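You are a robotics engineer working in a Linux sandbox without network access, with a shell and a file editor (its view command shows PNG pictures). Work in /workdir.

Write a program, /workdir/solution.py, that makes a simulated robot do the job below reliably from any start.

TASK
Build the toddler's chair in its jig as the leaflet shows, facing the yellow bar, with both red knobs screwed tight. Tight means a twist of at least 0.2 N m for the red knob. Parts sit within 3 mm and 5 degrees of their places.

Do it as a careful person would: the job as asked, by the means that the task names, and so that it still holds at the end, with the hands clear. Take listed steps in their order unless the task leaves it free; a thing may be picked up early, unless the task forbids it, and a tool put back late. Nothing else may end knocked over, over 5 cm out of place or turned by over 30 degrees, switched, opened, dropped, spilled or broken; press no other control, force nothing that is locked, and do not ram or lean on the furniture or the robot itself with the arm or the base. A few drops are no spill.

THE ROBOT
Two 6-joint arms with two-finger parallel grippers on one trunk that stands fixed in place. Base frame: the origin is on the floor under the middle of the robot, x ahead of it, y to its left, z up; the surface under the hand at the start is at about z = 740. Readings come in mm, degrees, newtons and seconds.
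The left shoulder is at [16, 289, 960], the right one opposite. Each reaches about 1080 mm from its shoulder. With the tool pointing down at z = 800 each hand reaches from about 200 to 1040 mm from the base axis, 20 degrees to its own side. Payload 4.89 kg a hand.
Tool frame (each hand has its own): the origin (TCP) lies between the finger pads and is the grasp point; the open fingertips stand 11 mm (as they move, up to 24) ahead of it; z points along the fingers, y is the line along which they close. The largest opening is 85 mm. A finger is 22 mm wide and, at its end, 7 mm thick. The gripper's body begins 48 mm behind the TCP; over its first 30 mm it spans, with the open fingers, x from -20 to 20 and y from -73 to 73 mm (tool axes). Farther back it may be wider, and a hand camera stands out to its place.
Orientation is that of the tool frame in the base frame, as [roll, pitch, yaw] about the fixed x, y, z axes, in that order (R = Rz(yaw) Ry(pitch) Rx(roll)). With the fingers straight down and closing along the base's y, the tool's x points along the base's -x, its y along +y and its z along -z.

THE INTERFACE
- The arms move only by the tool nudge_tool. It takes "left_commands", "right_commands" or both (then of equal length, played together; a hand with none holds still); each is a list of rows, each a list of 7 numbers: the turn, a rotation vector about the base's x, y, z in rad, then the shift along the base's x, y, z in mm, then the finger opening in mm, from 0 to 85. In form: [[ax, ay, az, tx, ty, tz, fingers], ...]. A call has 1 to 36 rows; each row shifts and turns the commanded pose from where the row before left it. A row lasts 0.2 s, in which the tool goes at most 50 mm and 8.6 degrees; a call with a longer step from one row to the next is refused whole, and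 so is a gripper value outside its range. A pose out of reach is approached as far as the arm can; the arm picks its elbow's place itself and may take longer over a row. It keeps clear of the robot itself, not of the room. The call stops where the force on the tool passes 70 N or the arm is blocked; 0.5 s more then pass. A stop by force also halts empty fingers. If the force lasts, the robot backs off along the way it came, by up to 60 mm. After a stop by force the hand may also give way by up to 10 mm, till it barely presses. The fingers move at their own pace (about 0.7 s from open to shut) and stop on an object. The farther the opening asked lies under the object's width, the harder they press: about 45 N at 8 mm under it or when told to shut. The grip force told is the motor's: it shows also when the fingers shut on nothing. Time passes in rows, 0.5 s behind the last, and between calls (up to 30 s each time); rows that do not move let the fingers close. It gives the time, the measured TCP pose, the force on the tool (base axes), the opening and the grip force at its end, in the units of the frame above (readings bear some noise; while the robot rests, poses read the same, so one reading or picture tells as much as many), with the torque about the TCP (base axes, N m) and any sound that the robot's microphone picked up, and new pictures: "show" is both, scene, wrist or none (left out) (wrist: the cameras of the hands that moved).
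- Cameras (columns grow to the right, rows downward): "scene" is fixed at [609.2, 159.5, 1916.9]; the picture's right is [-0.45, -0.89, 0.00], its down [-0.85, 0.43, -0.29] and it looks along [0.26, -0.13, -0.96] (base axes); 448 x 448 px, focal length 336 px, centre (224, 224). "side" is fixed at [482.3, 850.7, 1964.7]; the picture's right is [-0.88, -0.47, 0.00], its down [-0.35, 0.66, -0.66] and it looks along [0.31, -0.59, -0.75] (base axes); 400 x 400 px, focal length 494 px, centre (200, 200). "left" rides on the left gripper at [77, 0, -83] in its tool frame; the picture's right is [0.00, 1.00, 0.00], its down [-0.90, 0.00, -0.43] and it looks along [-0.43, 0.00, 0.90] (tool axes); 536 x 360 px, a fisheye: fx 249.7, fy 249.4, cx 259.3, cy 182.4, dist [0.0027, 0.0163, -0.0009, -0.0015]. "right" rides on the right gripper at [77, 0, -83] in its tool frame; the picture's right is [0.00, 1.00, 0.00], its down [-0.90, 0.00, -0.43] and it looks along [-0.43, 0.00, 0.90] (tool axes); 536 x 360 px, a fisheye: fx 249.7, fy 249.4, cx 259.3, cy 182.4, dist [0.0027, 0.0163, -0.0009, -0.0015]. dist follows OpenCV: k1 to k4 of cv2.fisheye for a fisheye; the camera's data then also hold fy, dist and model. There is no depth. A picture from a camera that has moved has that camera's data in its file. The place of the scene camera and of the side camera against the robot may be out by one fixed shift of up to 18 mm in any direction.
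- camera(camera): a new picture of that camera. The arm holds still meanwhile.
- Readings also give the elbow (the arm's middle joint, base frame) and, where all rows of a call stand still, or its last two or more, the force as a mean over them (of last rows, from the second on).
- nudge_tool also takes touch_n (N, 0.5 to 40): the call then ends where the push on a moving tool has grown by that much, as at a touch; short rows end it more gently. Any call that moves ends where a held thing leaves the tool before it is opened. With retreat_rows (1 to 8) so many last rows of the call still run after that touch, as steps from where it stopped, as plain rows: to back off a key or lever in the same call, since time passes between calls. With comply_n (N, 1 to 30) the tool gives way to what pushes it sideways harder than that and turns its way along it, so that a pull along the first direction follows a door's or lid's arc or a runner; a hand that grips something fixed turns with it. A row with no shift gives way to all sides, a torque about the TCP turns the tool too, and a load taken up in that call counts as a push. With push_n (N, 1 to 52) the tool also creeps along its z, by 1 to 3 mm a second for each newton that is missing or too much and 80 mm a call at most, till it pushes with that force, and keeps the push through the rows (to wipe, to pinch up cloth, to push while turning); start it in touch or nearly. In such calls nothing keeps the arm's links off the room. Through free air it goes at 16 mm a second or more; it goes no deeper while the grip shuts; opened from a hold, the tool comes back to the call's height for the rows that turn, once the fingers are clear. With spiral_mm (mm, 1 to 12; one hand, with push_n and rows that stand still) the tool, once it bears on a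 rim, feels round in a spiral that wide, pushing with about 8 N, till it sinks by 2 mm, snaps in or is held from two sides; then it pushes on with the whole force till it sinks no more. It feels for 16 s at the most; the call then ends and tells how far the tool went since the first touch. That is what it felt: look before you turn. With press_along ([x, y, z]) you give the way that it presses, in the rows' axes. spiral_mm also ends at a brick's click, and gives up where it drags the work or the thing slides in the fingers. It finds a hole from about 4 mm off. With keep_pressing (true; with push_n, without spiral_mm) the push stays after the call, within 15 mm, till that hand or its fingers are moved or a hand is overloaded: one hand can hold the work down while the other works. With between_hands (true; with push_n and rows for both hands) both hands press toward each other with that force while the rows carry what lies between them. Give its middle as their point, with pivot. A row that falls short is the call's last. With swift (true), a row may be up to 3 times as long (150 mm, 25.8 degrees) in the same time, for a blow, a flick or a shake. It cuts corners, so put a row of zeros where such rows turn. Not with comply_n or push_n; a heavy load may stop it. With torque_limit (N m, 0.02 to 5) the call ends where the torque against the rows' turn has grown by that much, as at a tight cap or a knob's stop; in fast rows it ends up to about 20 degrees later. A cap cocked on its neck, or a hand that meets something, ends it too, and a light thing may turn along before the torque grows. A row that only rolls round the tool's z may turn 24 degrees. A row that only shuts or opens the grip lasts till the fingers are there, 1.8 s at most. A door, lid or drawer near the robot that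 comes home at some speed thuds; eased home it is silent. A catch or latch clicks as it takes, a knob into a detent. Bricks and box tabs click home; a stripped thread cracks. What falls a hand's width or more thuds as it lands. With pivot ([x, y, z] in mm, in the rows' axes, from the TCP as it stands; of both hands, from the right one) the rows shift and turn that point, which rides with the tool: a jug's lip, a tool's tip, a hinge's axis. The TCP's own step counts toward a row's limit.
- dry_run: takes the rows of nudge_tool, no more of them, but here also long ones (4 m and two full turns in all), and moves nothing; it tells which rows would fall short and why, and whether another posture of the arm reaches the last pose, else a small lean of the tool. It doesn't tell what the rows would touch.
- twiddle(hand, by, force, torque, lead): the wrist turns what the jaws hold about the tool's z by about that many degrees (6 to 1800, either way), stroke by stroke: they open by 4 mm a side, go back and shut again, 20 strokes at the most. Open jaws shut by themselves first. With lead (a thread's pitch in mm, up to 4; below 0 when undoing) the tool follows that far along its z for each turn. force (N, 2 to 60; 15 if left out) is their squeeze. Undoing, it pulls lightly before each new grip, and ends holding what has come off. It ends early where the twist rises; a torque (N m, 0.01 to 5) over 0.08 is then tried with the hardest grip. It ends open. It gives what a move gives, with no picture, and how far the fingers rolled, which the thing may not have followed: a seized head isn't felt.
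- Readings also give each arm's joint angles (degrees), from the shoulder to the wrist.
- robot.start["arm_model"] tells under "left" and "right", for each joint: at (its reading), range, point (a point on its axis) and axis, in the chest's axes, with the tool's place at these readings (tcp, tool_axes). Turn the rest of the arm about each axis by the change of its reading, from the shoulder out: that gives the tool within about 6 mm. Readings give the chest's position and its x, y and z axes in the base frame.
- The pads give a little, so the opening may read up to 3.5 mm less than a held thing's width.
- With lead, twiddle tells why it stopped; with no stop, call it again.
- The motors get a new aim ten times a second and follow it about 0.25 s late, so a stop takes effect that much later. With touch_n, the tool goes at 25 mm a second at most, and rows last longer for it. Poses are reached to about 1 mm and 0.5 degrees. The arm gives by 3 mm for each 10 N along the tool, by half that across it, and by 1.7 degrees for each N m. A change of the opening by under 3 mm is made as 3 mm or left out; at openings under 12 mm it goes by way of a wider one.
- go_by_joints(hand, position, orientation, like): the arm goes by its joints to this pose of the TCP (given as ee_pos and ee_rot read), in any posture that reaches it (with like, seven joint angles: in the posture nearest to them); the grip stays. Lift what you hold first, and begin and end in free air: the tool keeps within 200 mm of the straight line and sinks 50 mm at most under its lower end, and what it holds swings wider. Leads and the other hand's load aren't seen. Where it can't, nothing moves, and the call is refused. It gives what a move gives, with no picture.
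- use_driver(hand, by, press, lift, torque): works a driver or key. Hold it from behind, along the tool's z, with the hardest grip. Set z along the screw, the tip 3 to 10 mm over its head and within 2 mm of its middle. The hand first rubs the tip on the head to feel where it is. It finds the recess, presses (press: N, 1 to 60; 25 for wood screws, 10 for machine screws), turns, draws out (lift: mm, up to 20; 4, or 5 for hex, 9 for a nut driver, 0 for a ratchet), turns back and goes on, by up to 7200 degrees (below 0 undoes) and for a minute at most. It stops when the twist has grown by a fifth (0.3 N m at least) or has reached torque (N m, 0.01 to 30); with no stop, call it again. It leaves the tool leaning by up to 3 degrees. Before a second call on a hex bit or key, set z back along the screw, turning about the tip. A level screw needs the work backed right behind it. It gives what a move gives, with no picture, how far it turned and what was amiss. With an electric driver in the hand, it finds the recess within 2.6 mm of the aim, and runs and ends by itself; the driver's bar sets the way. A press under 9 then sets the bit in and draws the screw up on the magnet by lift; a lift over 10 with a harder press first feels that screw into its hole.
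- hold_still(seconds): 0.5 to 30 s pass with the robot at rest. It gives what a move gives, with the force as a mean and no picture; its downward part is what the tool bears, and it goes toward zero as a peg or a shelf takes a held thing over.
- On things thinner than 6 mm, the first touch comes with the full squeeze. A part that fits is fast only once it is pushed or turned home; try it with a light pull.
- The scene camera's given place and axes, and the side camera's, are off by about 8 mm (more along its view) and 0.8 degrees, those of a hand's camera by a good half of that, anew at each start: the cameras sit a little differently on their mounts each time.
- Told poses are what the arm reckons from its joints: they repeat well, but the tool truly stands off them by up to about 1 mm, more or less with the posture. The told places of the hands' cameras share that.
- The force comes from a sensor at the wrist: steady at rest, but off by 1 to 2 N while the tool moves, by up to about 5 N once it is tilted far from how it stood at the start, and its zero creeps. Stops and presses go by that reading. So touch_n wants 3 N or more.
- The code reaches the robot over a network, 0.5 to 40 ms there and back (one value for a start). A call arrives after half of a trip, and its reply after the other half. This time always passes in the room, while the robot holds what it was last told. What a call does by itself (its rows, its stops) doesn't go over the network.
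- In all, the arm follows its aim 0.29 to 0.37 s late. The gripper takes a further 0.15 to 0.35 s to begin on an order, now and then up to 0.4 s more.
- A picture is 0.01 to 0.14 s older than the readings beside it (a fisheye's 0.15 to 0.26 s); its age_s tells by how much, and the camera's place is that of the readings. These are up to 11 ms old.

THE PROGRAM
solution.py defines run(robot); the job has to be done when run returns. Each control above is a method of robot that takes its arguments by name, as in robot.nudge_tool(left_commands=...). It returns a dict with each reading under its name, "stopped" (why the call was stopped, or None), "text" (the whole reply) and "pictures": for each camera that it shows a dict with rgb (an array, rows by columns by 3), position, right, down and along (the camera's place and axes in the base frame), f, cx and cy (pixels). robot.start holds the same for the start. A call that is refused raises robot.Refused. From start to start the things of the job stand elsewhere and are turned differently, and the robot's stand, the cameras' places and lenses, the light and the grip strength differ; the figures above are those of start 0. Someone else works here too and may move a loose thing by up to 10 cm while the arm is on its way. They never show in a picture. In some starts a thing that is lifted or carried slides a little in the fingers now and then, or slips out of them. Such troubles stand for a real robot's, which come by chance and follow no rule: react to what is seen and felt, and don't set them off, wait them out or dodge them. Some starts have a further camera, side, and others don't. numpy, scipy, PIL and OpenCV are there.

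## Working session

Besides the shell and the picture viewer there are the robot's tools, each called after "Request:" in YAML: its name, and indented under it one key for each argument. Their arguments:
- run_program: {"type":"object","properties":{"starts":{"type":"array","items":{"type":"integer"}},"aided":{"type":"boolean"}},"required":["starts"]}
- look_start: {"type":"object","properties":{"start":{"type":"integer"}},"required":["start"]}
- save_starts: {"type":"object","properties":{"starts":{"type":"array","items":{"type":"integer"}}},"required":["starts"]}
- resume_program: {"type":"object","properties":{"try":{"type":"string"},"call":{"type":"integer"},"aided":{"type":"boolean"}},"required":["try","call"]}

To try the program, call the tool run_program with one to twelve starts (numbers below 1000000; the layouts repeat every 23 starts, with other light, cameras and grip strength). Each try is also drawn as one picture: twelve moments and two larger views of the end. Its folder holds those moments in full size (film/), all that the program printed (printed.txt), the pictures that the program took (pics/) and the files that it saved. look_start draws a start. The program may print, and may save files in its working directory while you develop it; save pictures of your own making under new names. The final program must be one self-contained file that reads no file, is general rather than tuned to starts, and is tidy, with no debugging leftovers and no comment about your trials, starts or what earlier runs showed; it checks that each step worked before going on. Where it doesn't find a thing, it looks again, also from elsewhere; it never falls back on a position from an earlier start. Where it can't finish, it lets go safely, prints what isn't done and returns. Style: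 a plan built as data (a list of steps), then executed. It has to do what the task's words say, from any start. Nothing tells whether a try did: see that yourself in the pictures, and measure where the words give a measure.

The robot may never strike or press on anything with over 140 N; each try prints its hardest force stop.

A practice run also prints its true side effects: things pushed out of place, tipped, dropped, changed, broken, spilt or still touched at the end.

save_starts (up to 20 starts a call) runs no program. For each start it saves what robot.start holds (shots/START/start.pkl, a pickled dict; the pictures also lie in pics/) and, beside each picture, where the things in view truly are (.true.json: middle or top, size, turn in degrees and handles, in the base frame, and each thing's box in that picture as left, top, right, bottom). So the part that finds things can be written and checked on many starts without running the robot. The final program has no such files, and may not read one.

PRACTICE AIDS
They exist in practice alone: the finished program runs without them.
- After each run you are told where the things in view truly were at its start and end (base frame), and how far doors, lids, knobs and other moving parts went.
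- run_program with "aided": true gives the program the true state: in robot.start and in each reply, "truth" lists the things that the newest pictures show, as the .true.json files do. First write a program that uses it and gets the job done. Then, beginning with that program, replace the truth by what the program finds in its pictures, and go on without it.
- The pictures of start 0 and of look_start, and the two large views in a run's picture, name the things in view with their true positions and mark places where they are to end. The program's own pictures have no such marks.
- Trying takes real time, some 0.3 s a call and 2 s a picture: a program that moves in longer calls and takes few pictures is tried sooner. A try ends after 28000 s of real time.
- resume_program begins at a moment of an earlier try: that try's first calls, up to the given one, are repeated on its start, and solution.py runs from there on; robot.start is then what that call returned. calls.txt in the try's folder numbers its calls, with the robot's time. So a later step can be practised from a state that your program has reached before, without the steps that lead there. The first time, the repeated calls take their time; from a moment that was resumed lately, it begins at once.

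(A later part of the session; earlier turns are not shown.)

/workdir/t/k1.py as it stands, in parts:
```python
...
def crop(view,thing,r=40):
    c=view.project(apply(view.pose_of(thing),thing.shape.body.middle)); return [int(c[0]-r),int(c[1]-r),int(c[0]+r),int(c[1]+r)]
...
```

Request:
run_program:
  starts: [612,613,614,615,616,617,618,619,620,621]

```text
start 612: the program ran to its end; ended at 2766 s after 1405 calls; force stops 0; side effects: none; picture: runs/046_start612/film.png
truly, at the start (base frame, mm): turned chair leg middle [844.0, -218.0, 823.0], turned -90.0 degrees; turned chair leg middle [844.0, -284.0, 823.0], turned -90.0 degrees; turned chair leg middle [844.0, -350.0, 823.0], turned -90.0 degrees; turned chair leg middle [844.0, -416.0, 823.0], turned -90.0 degrees; bored side stretcher middle [705.0, -453.0, 748.0], turned -155.0 degrees; bored side stretcher middle [1021.0, -192.0, 748.0], turned 92.0 degrees; notched cross stretcher middle [1039.0, -21.0, 748.0], turned -158.0 degrees; bored chair seat middle [790.0, 240.0, 770.0], turned -90.0 degrees; square back post middle [916.0, -218.0, 852.0], turned -90.0 degrees; square back post middle [916.0, -284.0, 852.0], turned -90.0 degrees; round back spindle middle [916.0, -355.0, 837.0], turned -90.0 degrees; round back spindle middle [916.0, -417.0, 837.0], turned -90.0 degrees; round back spindle middle [916.0, -479.0, 837.0], turned -90.0 degrees; thick top rail middle [975.0, 259.0, 757.0], turned -88.0 degrees; red knob middle [874.0, -483.0, 774.0], turned -91.0 degrees; red knob middle [827.0, -479.0, 774.0], turned -77.0 degrees
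truly, at the end (base frame, mm): turned chair leg middle [870.0, -135.0, 821.0], turned -99.0 degrees; turned chair leg middle [730.0, -135.0, 821.0], turned -79.0 degrees; turned chair leg middle [730.0, 35.0, 821.0], turned -100.0 degrees; turned chair leg middle [870.0, 35.0, 821.0], turned -101.0 degrees; bored side stretcher middle [800.0, 35.0, 804.0], turned 180.0 degrees; bored side stretcher middle [800.0, -135.0, 804.0], turned 0.0 degrees; notched cross stretcher middle [800.0, -50.0, 804.0], turned -90.0 degrees; bored chair seat middle [810.0, -50.0, 888.0], turned -90.0 degrees; square back post middle [901.0, -146.0, 987.0], turned -92.0 degrees; square back post middle [901.0, 46.0, 986.0], turned -92.0 degrees; round back spindle middle [901.0, -98.0, 971.0], turned -76.0 degrees; round back spindle middle [901.0, -50.0, 971.0], turned -69.0 degrees; round back spindle middle [901.0, -2.0, 971.0], turned -90.0 degrees; thick top rail middle [901.0, -50.0, 1063.0], turned -90.0 degrees; red knob middle [901.0, -146.0, 1093.0], turned -130.0 degrees; red knob middle [901.0, 46.0, 1092.0], turned -124.0 degrees
fit a cross: the fingers met something on their way
The chair is built.

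start 613: the program ran to its end; ended at 1783 s after 875 calls; force stops 0; side effects: none; picture: runs/046_start613/film.png
truly, at the start (base frame, mm): turned chair leg middle [844.0, -168.0, 823.0], turned -90.0 degrees; turned chair leg middle [844.0, -234.0, 823.0], turned -90.0 degrees; turned chair leg middle [844.0, -300.0, 823.0], turned -90.0 degrees; turned chair leg middle [844.0, -366.0, 823.0], turned -90.0 degrees; bored side stretcher middle [690.0, -416.0, 748.0], turned -76.0 degrees; bored side stretcher middle [629.0, -192.0, 748.0], turned -93.0 degrees; notched cross stretcher middle [958.0, 321.0, 748.0], turned -43.0 degrees; bored chair seat middle [790.0, 290.0, 770.0], turned -90.0 degrees; square back post middle [916.0, -168.0, 852.0], turned -90.0 degrees; square back post middle [916.0, -234.0, 852.0], turned -90.0 degrees; round back spindle middle [916.0, -305.0, 837.0], turned -90.0 degrees; round back spindle middle [916.0, -367.0, 837.0], turned -90.0 degrees; round back spindle middle [916.0, -429.0, 837.0], turned -90.0 degrees; thick top rail middle [1058.0, -73.0, 757.0], turned -109.0 degrees; red knob middle [853.0, -413.0, 774.0], turned -113.0 degrees; red knob middle [797.0, -420.0, 774.0], turned -90.0 degrees
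truly, at the end (base frame, mm): turned chair leg middle [870.0, 85.0, 821.0], turned -84.0 degrees; turned chair leg middle [730.0, -85.0, 821.0], turned -93.0 degrees; turned chair leg middle [730.0, 85.0, 821.0], turned -91.0 degrees; turned chair leg middle [870.0, -85.0, 821.0], turned -93.0 degrees; bored side stretcher middle [800.0, -85.0, 804.0], turned 0.0 degrees; bored side stretcher middle [800.0, 85.0, 804.0], turned 180.0 degrees; notched cross stretcher middle [800.0, 0.0, 804.0], turned -90.0 degrees; bored chair seat middle [810.0, 0.0, 888.0], turned -90.0 degrees; square back post middle [901.0, 96.0, 986.0], turned -92.0 degrees; square back post middle [901.0, -96.0, 986.0], turned -92.0 degrees; round back spindle middle [901.0, -48.0, 971.0], turned -75.0 degrees; round back spindle middle [901.0, 0.0, 971.0], turned -75.0 degrees; round back spindle middle [901.0, 48.0, 971.0], turned -90.0 degrees; thick top rail middle [901.0, 0.0, 1063.0], turned -90.0 degrees; red knob middle [901.0, 96.0, 1092.0], turned -148.0 degrees; red knob middle [901.0, -96.0, 1092.0], turned -134.0 degrees
fit a seat: the seat is not where it was
The chair is built.

start 614: the program ran to its end; ended at 1951 s after 995 calls; force stops 0; side effects: none; picture: runs/046_start614/film.png
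truly, at the start (base frame, mm): turned chair leg middle [844.0, -118.0, 823.0], turned -90.0 degrees; turned chair leg middle [844.0, -184.0, 823.0], turned -90.0 degrees; turned chair leg middle [844.0, -250.0, 823.0], turned -90.0 degrees; turned chair leg middle [844.0, -316.0, 823.0], turned -90.0 degrees; bored side stretcher middle [624.0, -163.0, 748.0], turned -82.0 degrees; bored side stretcher middle [683.0, -411.0, 748.0], turned 81.0 degrees; notched cross stretcher middle [1037.0, 410.0, 748.0], turned -91.0 degrees; bored chair seat middle [790.0, 340.0, 770.0], turned -90.0 degrees; square back post middle [916.0, -118.0, 852.0], turned -90.0 degrees; square back post middle [916.0, -184.0, 852.0], turned -90.0 degrees; round back spindle middle [916.0, -255.0, 837.0], turned -90.0 degrees; round back spindle middle [916.0, -317.0, 837.0], turned -90.0 degrees; round back spindle middle [916.0, -379.0, 837.0], turned -90.0 degrees; thick top rail middle [1054.0, 63.0, 757.0], turned 39.0 degrees; red knob middle [873.0, -361.0, 774.0], turned -97.0 degrees; red knob middle [808.0, -382.0, 774.0], turned -87.0 degrees
truly, at the end (base frame, mm): turned chair leg middle [870.0, 135.0, 821.0], turned -95.0 degrees; turned chair leg middle [870.0, -35.0, 821.0], turned -99.0 degrees; turned chair leg middle [730.0, -35.0, 821.0], turned -102.0 degrees; turned chair leg middle [730.0, 135.0, 821.0], turned -101.0 degrees; bored side stretcher middle [800.0, 135.0, 804.0], turned 180.0 degrees; bored side stretcher middle [800.0, -35.0, 804.0], turned 0.0 degrees; notched cross stretcher middle [800.0, 50.0, 804.0], turned -90.0 degrees; bored chair seat middle [810.0, 50.0, 888.0], turned -90.0 degrees; square back post middle [901.0, 146.0, 986.0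], turned -92.0 degrees; square back post middle [901.0, -46.0, 986.0], turned -92.0 degrees; round back spindle middle [901.0, 2.0, 971.0], turned -75.0 degrees; round back spindle middle [901.0, 50.0, 971.0], turned -76.0 degrees; round back spindle middle [901.0, 98.0, 971.0], turned -90.0 degrees; thick top rail middle [901.0, 50.0, 1063.0], turned -90.0 degrees; red knob middle [901.0, 146.0, 1092.0], turned -127.0 degrees; red knob middle [901.0, -46.0, 1092.0], turned -130.0 degrees
The chair is built.

start 615: the program ran to its end; ended at 2408 s after 1250 calls; force stops 0; side effects: none; picture: runs/046_start615/film.png
truly, at the start (base frame, mm): turned chair leg middle [844.0, -68.0, 823.0], turned -90.0 degrees; turned chair leg middle [844.0, -134.0, 823.0], turned -90.0 degrees; turned chair leg middle [844.0, -200.0, 823.0], turned -90.0 degrees; turned chair leg middle [844.0, -266.0, 823.0], turned -90.0 degrees; bored side stretcher middle [782.0, -427.0, 748.0], turned -170.0 degrees; bored side stretcher middle [738.0, -149.0, 748.0], turned -90.0 degrees; notched cross stretcher middle [954.0, 358.0, 748.0], turned 89.0 degrees; bored chair seat middle [790.0, 390.0, 770.0], turned -90.0 degrees; square back post middle [916.0, -68.0, 852.0], turned -90.0 degrees; square back post middle [916.0, -134.0, 852.0], turned -90.0 degrees; round back spindle middle [916.0, -205.0, 837.0], turned -90.0 degrees; round back spindle middle [916.0, -267.0, 837.0], turned -90.0 degrees; round back spindle middle [916.0, -329.0, 837.0], turned -90.0 degrees; thick top rail middle [1048.0, 95.0, 757.0], turned 161.0 degrees; red knob middle [875.0, -315.0, 774.0], turned -90.0 degrees; red knob middle [829.0, -334.0, 774.0], turned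 -103.0 degrees
truly, at the end (base frame, mm): turned chair leg middle [870.0, 185.0, 821.0], turned 83.0 degrees; turned chair leg middle [870.0, 15.0, 821.0], turned -91.0 degrees; turned chair leg middle [730.0, 185.0, 821.0], turned -102.0 degrees; turned chair leg middle [730.0, 15.0, 821.0], turned -92.0 degrees; bored side stretcher middle [800.0, 15.0, 804.0], turned 180.0 degrees; bored side stretcher middle [800.0, 185.0, 804.0], turned 0.0 degrees; notched cross stretcher middle [800.0, 100.0, 804.0], turned 90.0 degrees; bored chair seat middle [810.0, 100.0, 888.0], turned -90.0 degrees; square back post middle [901.0, 196.0, 986.0], turned -92.0 degrees; square back post middle [901.0, 4.0, 986.0], turned -92.0 degrees; round back spindle middle [901.0, 52.0, 971.0], turned -75.0 degrees; round back spindle middle [901.0, 100.0, 971.0], turned -69.0 degrees; round back spindle middle [901.0, 148.0, 971.0], turned -91.0 degrees; thick top rail middle [901.0, 100.0, 1063.0], turned 90.0 degrees; red knob middle [901.0, 196.0, 1092.0], turned -114.0 degrees; red knob middle [901.0, 4.0, 1092.0], turned -130.0 degrees
fit a leg: the part slipped out of the fingers
fit a post: the part slipped out of the fingers
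The chair is built.

start 616: the program ran to its end; ended at 2395 s after 1292 calls; force stops 0; side effects: none; picture: runs/046_start616/film.png
truly, at the start (base frame, mm): turned chair leg middle [844.0, -118.0, 823.0], turned -90.0 degrees; turned chair leg middle [844.0, -184.0, 823.0], turned -90.0 degrees; turned chair leg middle [844.0, -250.0, 823.0], turned -90.0 degrees; turned chair leg middle [844.0, -316.0, 823.0], turned -90.0 degrees; bored side stretcher middle [663.0, -171.0, 748.0], turned 94.0 degrees; bored side stretcher middle [718.0, -461.0, 748.0], turned -12.0 degrees; notched cross stretcher middle [961.0, 336.0, 748.0], turned -77.0 degrees; bored chair seat middle [790.0, 340.0, 770.0], turned -90.0 degrees; square back post middle [916.0, -118.0, 852.0], turned -90.0 degrees; square back post middle [916.0, -184.0, 852.0], turned -90.0 degrees; round back spindle middle [916.0, -255.0, 837.0], turned -90.0 degrees; round back spindle middle [916.0, -317.0, 837.0], turned -90.0 degrees; round back spindle middle [916.0, -379.0, 837.0], turned -90.0 degrees; thick top rail middle [983.0, 46.0, 757.0], turned 75.0 degrees; red knob middle [877.0, -385.0, 774.0], turned -92.0 degrees; red knob middle [803.0, -370.0, 774.0], turned -86.0 degrees
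truly, at the end (base frame, mm): turned chair leg middle [870.0, 135.0, 821.0], turned -102.0 degrees; turned chair leg middle [870.0, -35.0, 821.0], turned -101.0 degrees; turned chair leg middle [730.0, -35.0, 821.0], turned -80.0 degrees; turned chair leg middle [730.0, 135.0, 821.0], turned -102.0 degrees; bored side stretcher middle [800.0, 135.0, 804.0], turned 180.0 degrees; bored side stretcher middle [800.0, -35.0, 804.0], turned 0.0 degrees; notched cross stretcher middle [800.0, 50.0, 804.0], turned -90.0 degrees; bored chair seat middle [810.0, 50.0, 888.0], turned -90.0 degrees; square back post middle [901.0, 146.0, 986.0], turned -92.0 degrees; square back post middle [901.0, -46.0, 986.0], turned -92.0 degrees; round back spindle middle [901.0, 2.0, 971.0], turned -76.0 degrees; round back spindle middle [901.0, 50.0, 971.0], turned -76.0 degrees; round back spindle middle [901.0, 98.0, 971.0], turned -99.0 degrees; thick top rail middle [901.0, 50.0, 1063.0], turned 90.0 degrees; red knob middle [901.0, -46.0, 1092.0], turned -129.0 degrees; red knob middle [901.0, 146.0, 1092.0], turned -112.0 degrees
fit a side: the fingers met something on their way
The chair is built.

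start 617: the program ran to its end; ended at 1970 s after 1045 calls; force stops 0; side effects: none; picture: runs/046_start617/film.png
truly, at the start (base frame, mm): turned chair leg middle [844.0, -18.0, 823.0], turned -90.0 degrees; turned chair leg middle [844.0, -84.0, 823.0], turned -90.0 degrees; turned chair leg middle [844.0, -150.0, 823.0], turned -90.0 degrees; turned chair leg middle [844.0, -216.0, 823.0], turned -90.0 degrees; bored side stretcher middle [776.0, -378.0, 748.0], turned -2.0 degrees; bored side stretcher middle [667.0, -92.0, 748.0], turned -66.0 degrees; notched cross stretcher middle [952.0, 447.0, 748.0], turned 84.0 degrees; bored chair seat middle [790.0, 440.0, 770.0], turned -90.0 degrees; square back post middle [916.0, -18.0, 852.0], turned -90.0 degrees; square back post middle [916.0, -84.0, 852.0], turned -90.0 degrees; round back spindle middle [916.0, -155.0, 837.0], turned -90.0 degrees; round back spindle middle [916.0, -217.0, 837.0], turned -90.0 degrees; round back spindle middle [916.0, -279.0, 837.0], turned -90.0 degrees; thick top rail middle [1073.0, 147.0, 757.0], turned -69.0 degrees; red knob middle [866.0, -278.0, 774.0], turned -83.0 degrees; red knob middle [800.0, -282.0, 774.0], turned -101.0 degrees
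truly, at the end (base frame, mm): turned chair leg middle [870.0, 235.0, 821.0], turned -80.0 degrees; turned chair leg middle [870.0, 65.0, 821.0], turned -94.0 degrees; turned chair leg middle [730.0, 235.0, 821.0], turned -101.0 degrees; turned chair leg middle [730.0, 65.0, 821.0], turned -101.0 degrees; bored side stretcher middle [800.0, 65.0, 804.0], turned 0.0 degrees; bored side stretcher middle [800.0, 235.0, 804.0], turned 0.0 degrees; notched cross stretcher middle [800.0, 150.0, 804.0], turned 90.0 degrees; bored chair seat middle [810.0, 150.0, 888.0], turned -90.0 degrees; square back post middle [901.0, 54.0, 987.0], turned -92.0 degrees; square back post middle [901.0, 246.0, 986.0], turned -92.0 degrees; round back spindle middle [901.0, 102.0, 971.0], turned -77.0 degrees; round back spindle middle [901.0, 150.0, 971.0], turned -77.0 degrees; round back spindle middle [901.0, 198.0, 971.0], turned -91.0 degrees; thick top rail middle [901.0, 150.0, 1063.0], turned -90.0 degrees; red knob middle [901.0, 54.0, 1092.0], turned -109.0 degrees; red knob middle [901.0, 246.0, 1092.0], turned -155.0 degrees
fit a side: the side is not where it was
The chair is built.

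start 618: the program ran to its end; ended at 2188 s after 1125 calls; force stops 0; side effects: none; picture: runs/046_start618/film.png
truly, at the start (base frame, mm): turned chair leg middle [844.0, -118.0, 823.0], turned -90.0 degrees; turned chair leg middle [844.0, -184.0, 823.0], turned -90.0 degrees; turned chair leg middle [844.0, -250.0, 823.0], turned -90.0 degrees; turned chair leg middle [844.0, -316.0, 823.0], turned -90.0 degrees; bored side stretcher middle [674.0, -219.0, 748.0], turned -65.0 degrees; bored side stretcher middle [648.0, 78.0, 748.0], turned 67.0 degrees; notched cross stretcher middle [1039.0, 349.0, 748.0], turned -90.0 degrees; bored chair seat middle [790.0, 340.0, 770.0], turned -90.0 degrees; square back post middle [916.0, -118.0, 852.0], turned -90.0 degrees; square back post middle [916.0, -184.0, 852.0], turned -90.0 degrees; round back spindle middle [916.0, -255.0, 837.0], turned -90.0 degrees; round back spindle middle [916.0, -317.0, 837.0], turned -90.0 degrees; round back spindle middle [916.0, -379.0, 837.0], turned -90.0 degrees; thick top rail middle [963.0, 353.0, 757.0], turned -97.0 degrees; red knob middle [869.0, -386.0, 774.0], turned -81.0 degrees; red knob middle [805.0, -390.0, 774.0], turned -64.0 degrees
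truly, at the end (base frame, mm): turned chair leg middle [870.0, 135.0, 821.0], turned -96.0 degrees; turned chair leg middle [870.0, -35.0, 821.0], turned -98.0 degrees; turned chair leg middle [730.0, -35.0, 821.0], turned -82.0 degrees; turned chair leg middle [730.0, 135.0, 821.0], turned -79.0 degrees; bored side stretcher middle [800.0, 135.0, 804.0], turned 0.0 degrees; bored side stretcher middle [800.0, -35.0, 804.0], turned 0.0 degrees; notched cross stretcher middle [800.0, 50.0, 804.0], turned -90.0 degrees; bored chair seat middle [810.0, 50.0, 888.0], turned -90.0 degrees; square back post middle [901.0, 146.0, 986.0], turned -92.0 degrees; square back post middle [901.0, -46.0, 986.0], turned -92.0 degrees; round back spindle middle [901.0, 2.0, 971.0], turned -75.0 degrees; round back spindle middle [901.0, 50.0, 971.0], turned -75.0 degrees; round back spindle middle [901.0, 98.0, 971.0], turned -82.0 degrees; thick top rail middle [901.0, 50.0, 1063.0], turned -90.0 degrees; red knob middle [901.0, 146.0, 1092.0], turned -129.0 degrees; red knob middle [901.0, -46.0, 1092.0], turned -101.0 degrees
fit a cross: the cross is not where it was
The chair is built.

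start 619: the program ran to its end; ended at 1873 s after 930 calls; force stops 0; side effects: none; picture: runs/046_start619/film.png
truly, at the start (base frame, mm): turned chair leg middle [844.0, -118.0, 823.0], turned -90.0 degrees; turned chair leg middle [844.0, -184.0, 823.0], turned -90.0 degrees; turned chair leg middle [844.0, -250.0, 823.0], turned -90.0 degrees; turned chair leg middle [844.0, -316.0, 823.0], turned -90.0 degrees; bored side stretcher middle [703.0, -173.0, 748.0], turned -24.0 degrees; bored side stretcher middle [674.0, -356.0, 748.0], turned 59.0 degrees; notched cross stretcher middle [1035.0, 350.0, 748.0], turned -90.0 degrees; bored chair seat middle [790.0, 340.0, 770.0], turned -90.0 degrees; square back post middle [916.0, -118.0, 852.0], turned -90.0 degrees; square back post middle [916.0, -184.0, 852.0], turned -90.0 degrees; round back spindle middle [916.0, -255.0, 837.0], turned -90.0 degrees; round back spindle middle [916.0, -317.0, 837.0], turned -90.0 degrees; round back spindle middle [916.0, -379.0, 837.0], turned -90.0 degrees; thick top rail middle [994.0, 307.0, 757.0], turned -89.0 degrees; red knob middle [829.0, -385.0, 774.0], turned -101.0 degrees; red knob middle [784.0, -382.0, 774.0], turned -90.0 degrees
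truly, at the end (base frame, mm): turned chair leg middle [870.0, 135.0, 821.0], turned -91.0 degrees; turned chair leg middle [870.0, -35.0, 821.0], turned -88.0 degrees; turned chair leg middle [730.0, -35.0, 821.0], turned -102.0 degrees; turned chair leg middle [730.0, 135.0, 821.0], turned -89.0 degrees; bored side stretcher middle [800.0, 135.0, 804.0], turned 0.0 degrees; bored side stretcher middle [800.0, -35.0, 804.0], turned 0.0 degrees; notched cross stretcher middle [800.0, 50.0, 804.0], turned -90.0 degrees; bored chair seat middle [810.0, 50.0, 888.0], turned -90.0 degrees; square back post middle [901.0, 146.0, 986.0], turned -92.0 degrees; square back post middle [901.0, -46.0, 986.0], turned -92.0 degrees; round back spindle middle [901.0, 2.0, 971.0], turned -75.0 degrees; round back spindle middle [901.0, 50.0, 971.0], turned -75.0 degrees; round back spindle middle [901.0, 98.0, 971.0], turned -97.0 degrees; thick top rail middle [901.0, 50.0, 1063.0], turned -90.0 degrees; red knob middle [901.0, -46.0, 1092.0], turned -145.0 degrees; red knob middle [901.0, 146.0, 1092.0], turned -117.0 degrees
The chair is built.

start 620: the program ran to its end; ended at 2206 s after 1204 calls; force stops 0; side effects: none; picture: runs/046_start620/film.png
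truly, at the start (base frame, mm): turned chair leg middle [844.0, -18.0, 823.0], turned -90.0 degrees; turned chair leg middle [844.0, -84.0, 823.0], turned -90.0 degrees; turned chair leg middle [844.0, -150.0, 823.0], turned -90.0 degrees; turned chair leg middle [844.0, -216.0, 823.0], turned -90.0 degrees; bored side stretcher middle [727.0, -149.0, 748.0], turned 133.0 degrees; bored side stretcher middle [1020.0, 123.0, 748.0], turned -176.0 degrees; notched cross stretcher middle [804.0, 321.0, 748.0], turned 169.0 degrees; bored chair seat middle [790.0, 440.0, 770.0], turned -90.0 degrees; square back post middle [916.0, -18.0, 852.0], turned -90.0 degrees; square back post middle [916.0, -84.0, 852.0], turned -90.0 degrees; round back spindle middle [916.0, -155.0, 837.0], turned -90.0 degrees; round back spindle middle [916.0, -217.0, 837.0], turned -90.0 degrees; round back spindle middle [916.0, -279.0, 837.0], turned -90.0 degrees; thick top rail middle [978.0, 453.0, 757.0], turned -73.0 degrees; red knob middle [876.0, -272.0, 774.0], turned -89.0 degrees; red knob middle [818.0, -285.0, 774.0], turned -86.0 degrees
truly, at the end (base frame, mm): turned chair leg middle [870.0, 235.0, 821.0], turned -102.0 degrees; turned chair leg middle [870.0, 65.0, 821.0], turned -101.0 degrees; turned chair leg middle [730.0, 235.0, 821.0], turned -101.0 degrees; turned chair leg middle [730.0, 65.0, 821.0], turned -102.0 degrees; bored side stretcher middle [800.0, 235.0, 804.0], turned 180.0 degrees; bored side stretcher middle [800.0, 65.0, 804.0], turned 180.0 degrees; notched cross stretcher middle [800.0, 150.0, 804.0], turned 90.0 degrees; bored chair seat middle [810.0, 150.0, 888.0], turned -90.0 degrees; square back post middle [901.0, 54.0, 986.0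], turned -92.0 degrees; square back post middle [901.0, 246.0, 986.0], turned -92.0 degrees; round back spindle middle [901.0, 102.0, 971.0], turned -76.0 degrees; round back spindle middle [901.0, 150.0, 971.0], turned -75.0 degrees; round back spindle middle [901.0, 198.0, 971.0], turned -90.0 degrees; thick top rail middle [901.0, 150.0, 1063.0], turned -90.0 degrees; red knob middle [901.0, 54.0, 1092.0], turned -133.0 degrees; red knob middle [901.0, 246.0, 1092.0], turned -130.0 degrees
fit a seat: the seat is not where it was
The chair is built.

start 621: the program ran to its end; ended at 1008 s after 416 calls; force stops 1, the hardest at 70 N; side effects: none; picture: runs/046_start621/film.png
truly, at the start (base frame, mm): turned chair leg middle [844.0, -168.0, 823.0], turned -90.0 degrees; turned chair leg middle [844.0, -234.0, 823.0], turned -90.0 degrees; turned chair leg middle [844.0, -300.0, 823.0], turned -90.0 degrees; turned chair leg middle [844.0, -366.0, 823.0], turned -90.0 degrees; bored side stretcher middle [659.0, -227.0, 748.0], turned -60.0 degrees; bored side stretcher middle [662.0, -388.0, 748.0], turned -20.0 degrees; notched cross stretcher middle [1027.0, 189.0, 748.0], turned -75.0 degrees; bored chair seat middle [790.0, 290.0, 770.0], turned -90.0 degrees; square back post middle [916.0, -168.0, 852.0], turned -90.0 degrees; square back post middle [916.0, -234.0, 852.0], turned -90.0 degrees; round back spindle middle [916.0, -305.0, 837.0], turned -90.0 degrees; round back spindle middle [916.0, -367.0, 837.0], turned -90.0 degrees; round back spindle middle [916.0, -429.0, 837.0], turned -90.0 degrees; thick top rail middle [944.0, 200.0, 757.0], turned -83.0 degrees; red knob middle [828.0, -443.0, 774.0], turned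 -89.0 degrees; red knob middle [784.0, -432.0, 774.0], turned -90.0 degrees
truly, at the end (base frame, mm): turned chair leg middle [870.0, 85.0, 821.0], turned -88.0 degrees; turned chair leg middle [730.0, -85.0, 821.0], turned -90.0 degrees; turned chair leg middle [730.0, 85.0, 821.0], turned -90.0 degrees; turned chair leg middle [870.0, -85.0, 821.0], turned -83.0 degrees; bored side stretcher middle [800.0, 85.0, 804.0], turned 0.0 degrees; bored side stretcher middle [800.0, -85.0, 804.0], turned 0.0 degrees; notched cross stretcher middle [800.0, 0.0, 804.0], turned -90.0 degrees; bored chair seat middle [654.0, 299.0, 762.0], turned -90.0 degrees; square back post middle [916.0, -168.0, 852.0], turned -90.0 degrees; square back post middle [916.0, -234.0, 852.0], turned -90.0 degrees; round back spindle middle [916.0, -305.0, 837.0], turned -90.0 degrees; round back spindle middle [916.0, -367.0, 837.0], turned -90.0 degrees; round back spindle middle [916.0, -429.0, 837.0], turned -90.0 degrees; thick top rail middle [944.0, 200.0, 757.0], turned -83.0 degrees; red knob middle [828.0, -443.0, 774.0], turned -89.0 degrees; red knob middle [784.0, -432.0, 774.0], turned -90.0 degrees
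fit a seat: the part slipped out of the fingers
fit a seat: stopped in row 16 (left hand): the force on the tool passed its limit at 70 N (the readings are from after the stop); the commanded pose is now the measured one
fit a seat: the arm fell short
fit a seat: the arm fell short
fit a seat: the arm fell short
fit a seat: the arm fell short
Not done: fitting a seat, fitting a spindle, fitting a spindle, fitting a spindle, fitting a post, fitting a post, fitting a rail, fitting a knob, fitting a knob, tightening a knob, tightening a knob
```

```bash
cd /workdir && cmp solution.py runs/046_start612/solution.py && echo "identical to tested"; grep -nE "pickle|open\(|truth|start [0-9]" solution.py; python - <<'E'
from PIL import Image,ImageDraw
W=Image.new('RGB',(1600,1200))
for k,s in enumerate(range(612,622)):
    im=Image.open(f'runs/046_start{s}/film.png').convert('RGB').crop((120,600,520,1000)); ImageDraw.Draw(im).text((4,4),str(s),fill=(255,0,255)); W.paste(im,(k%4*400,k//4*400))
W.save('v/ends.png')
E
```

```text
identical to tested
```

View /workdir/v/ends.png

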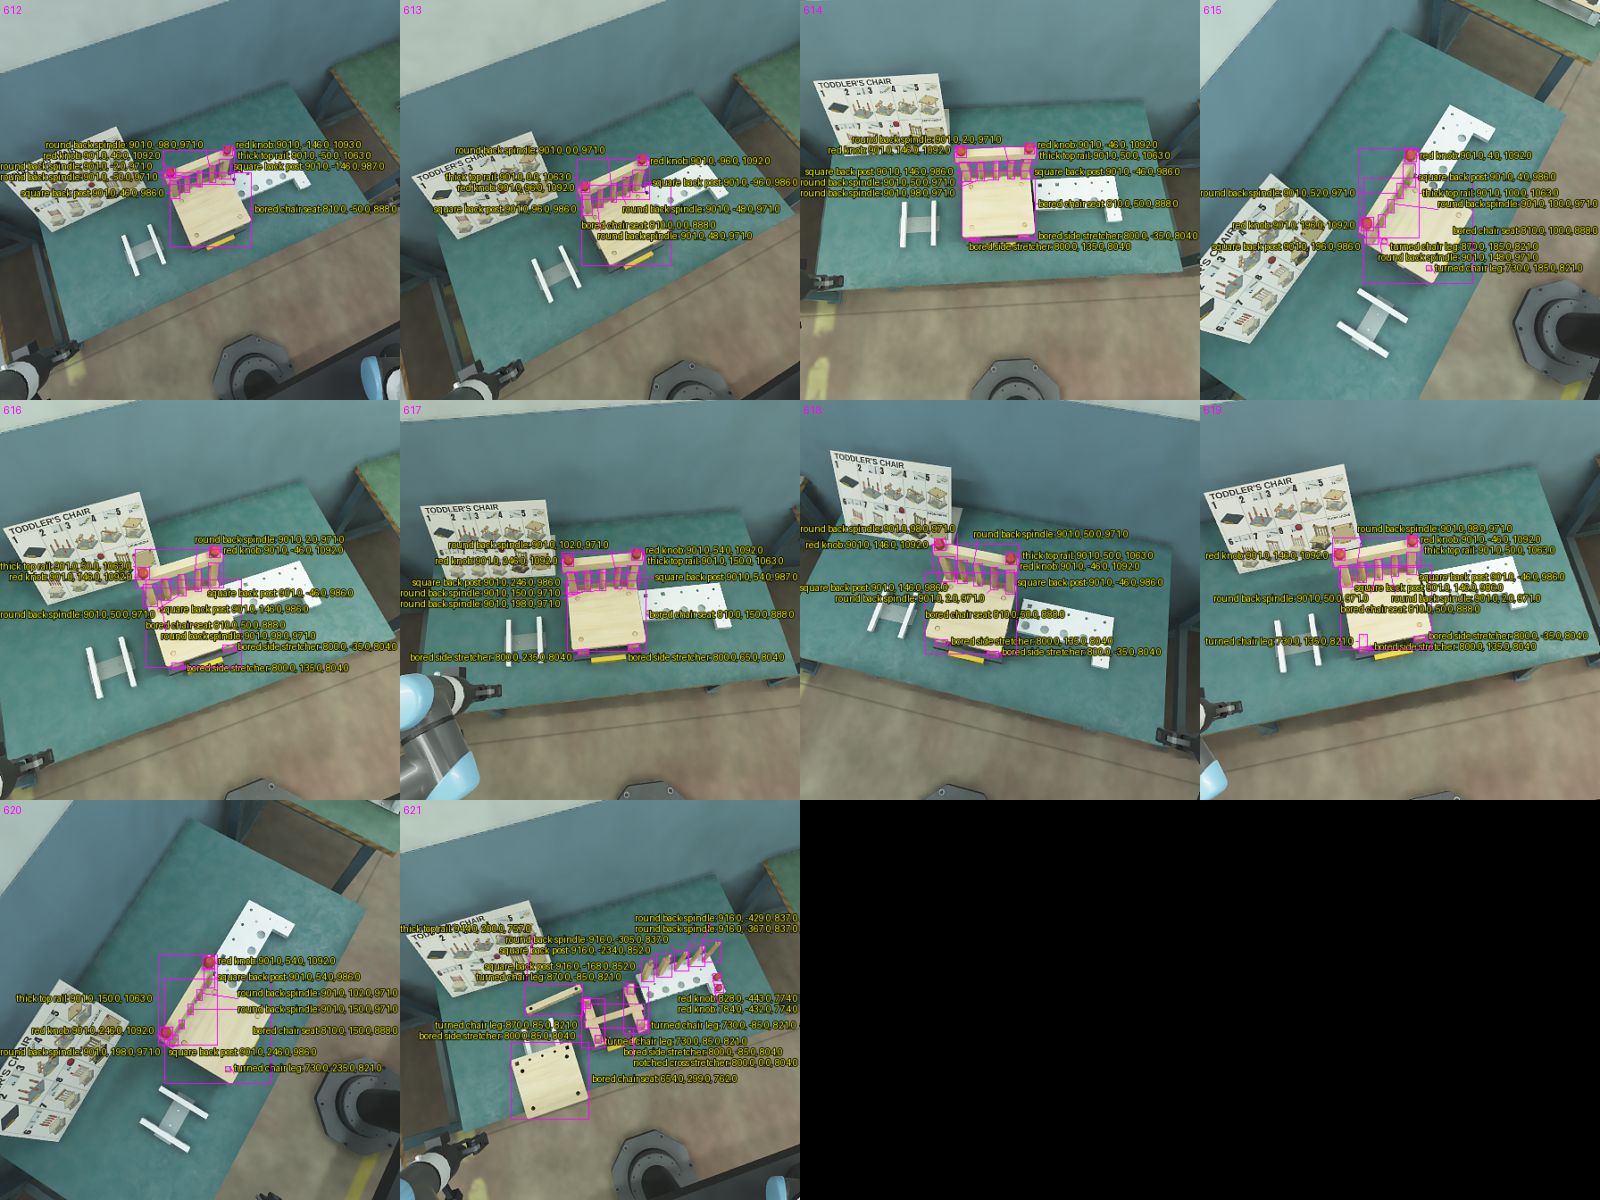

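View /workdir/runs/046_start621/film.png

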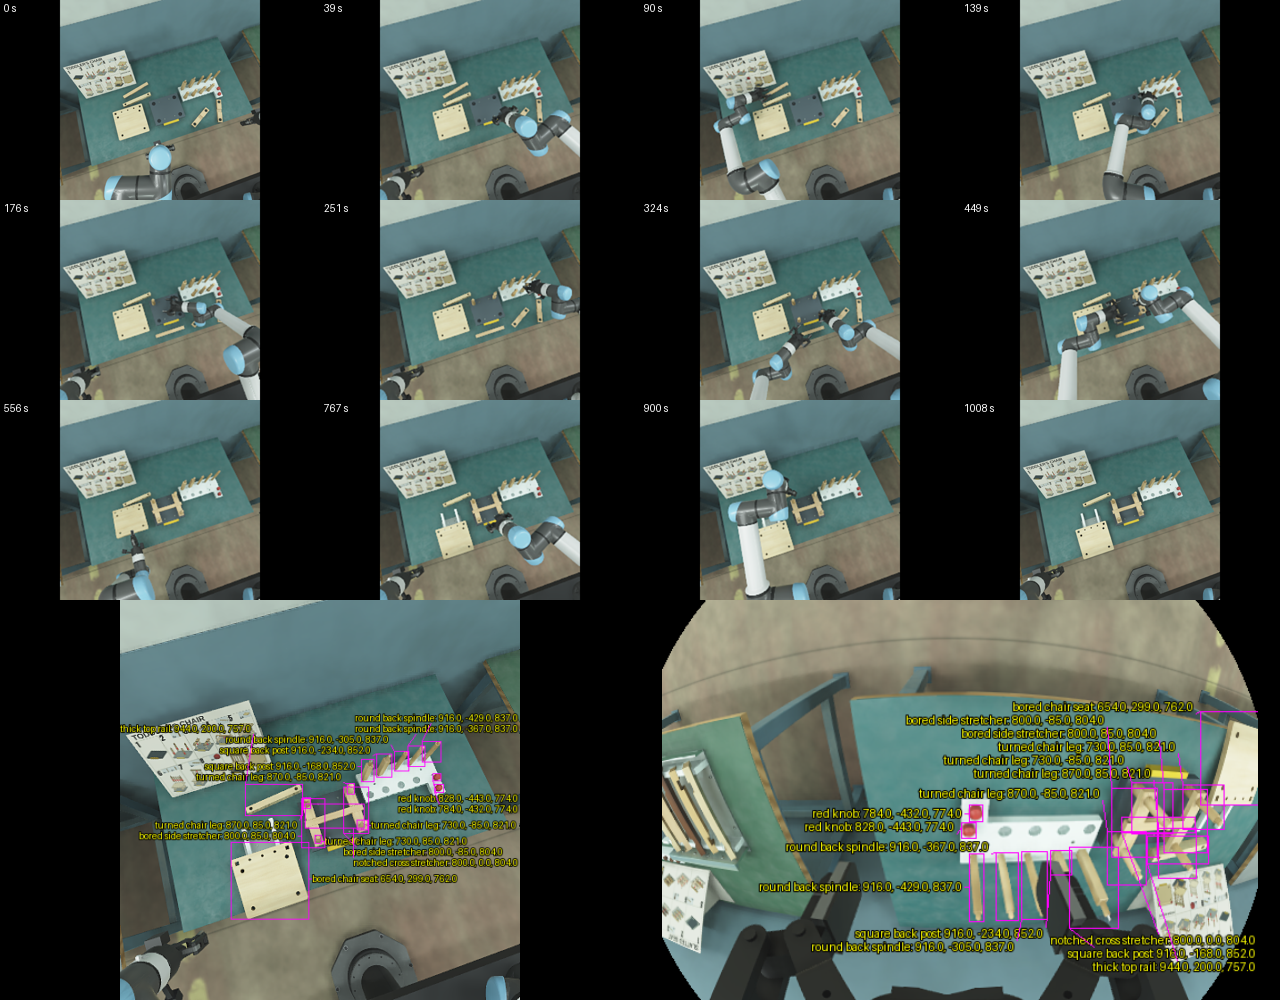

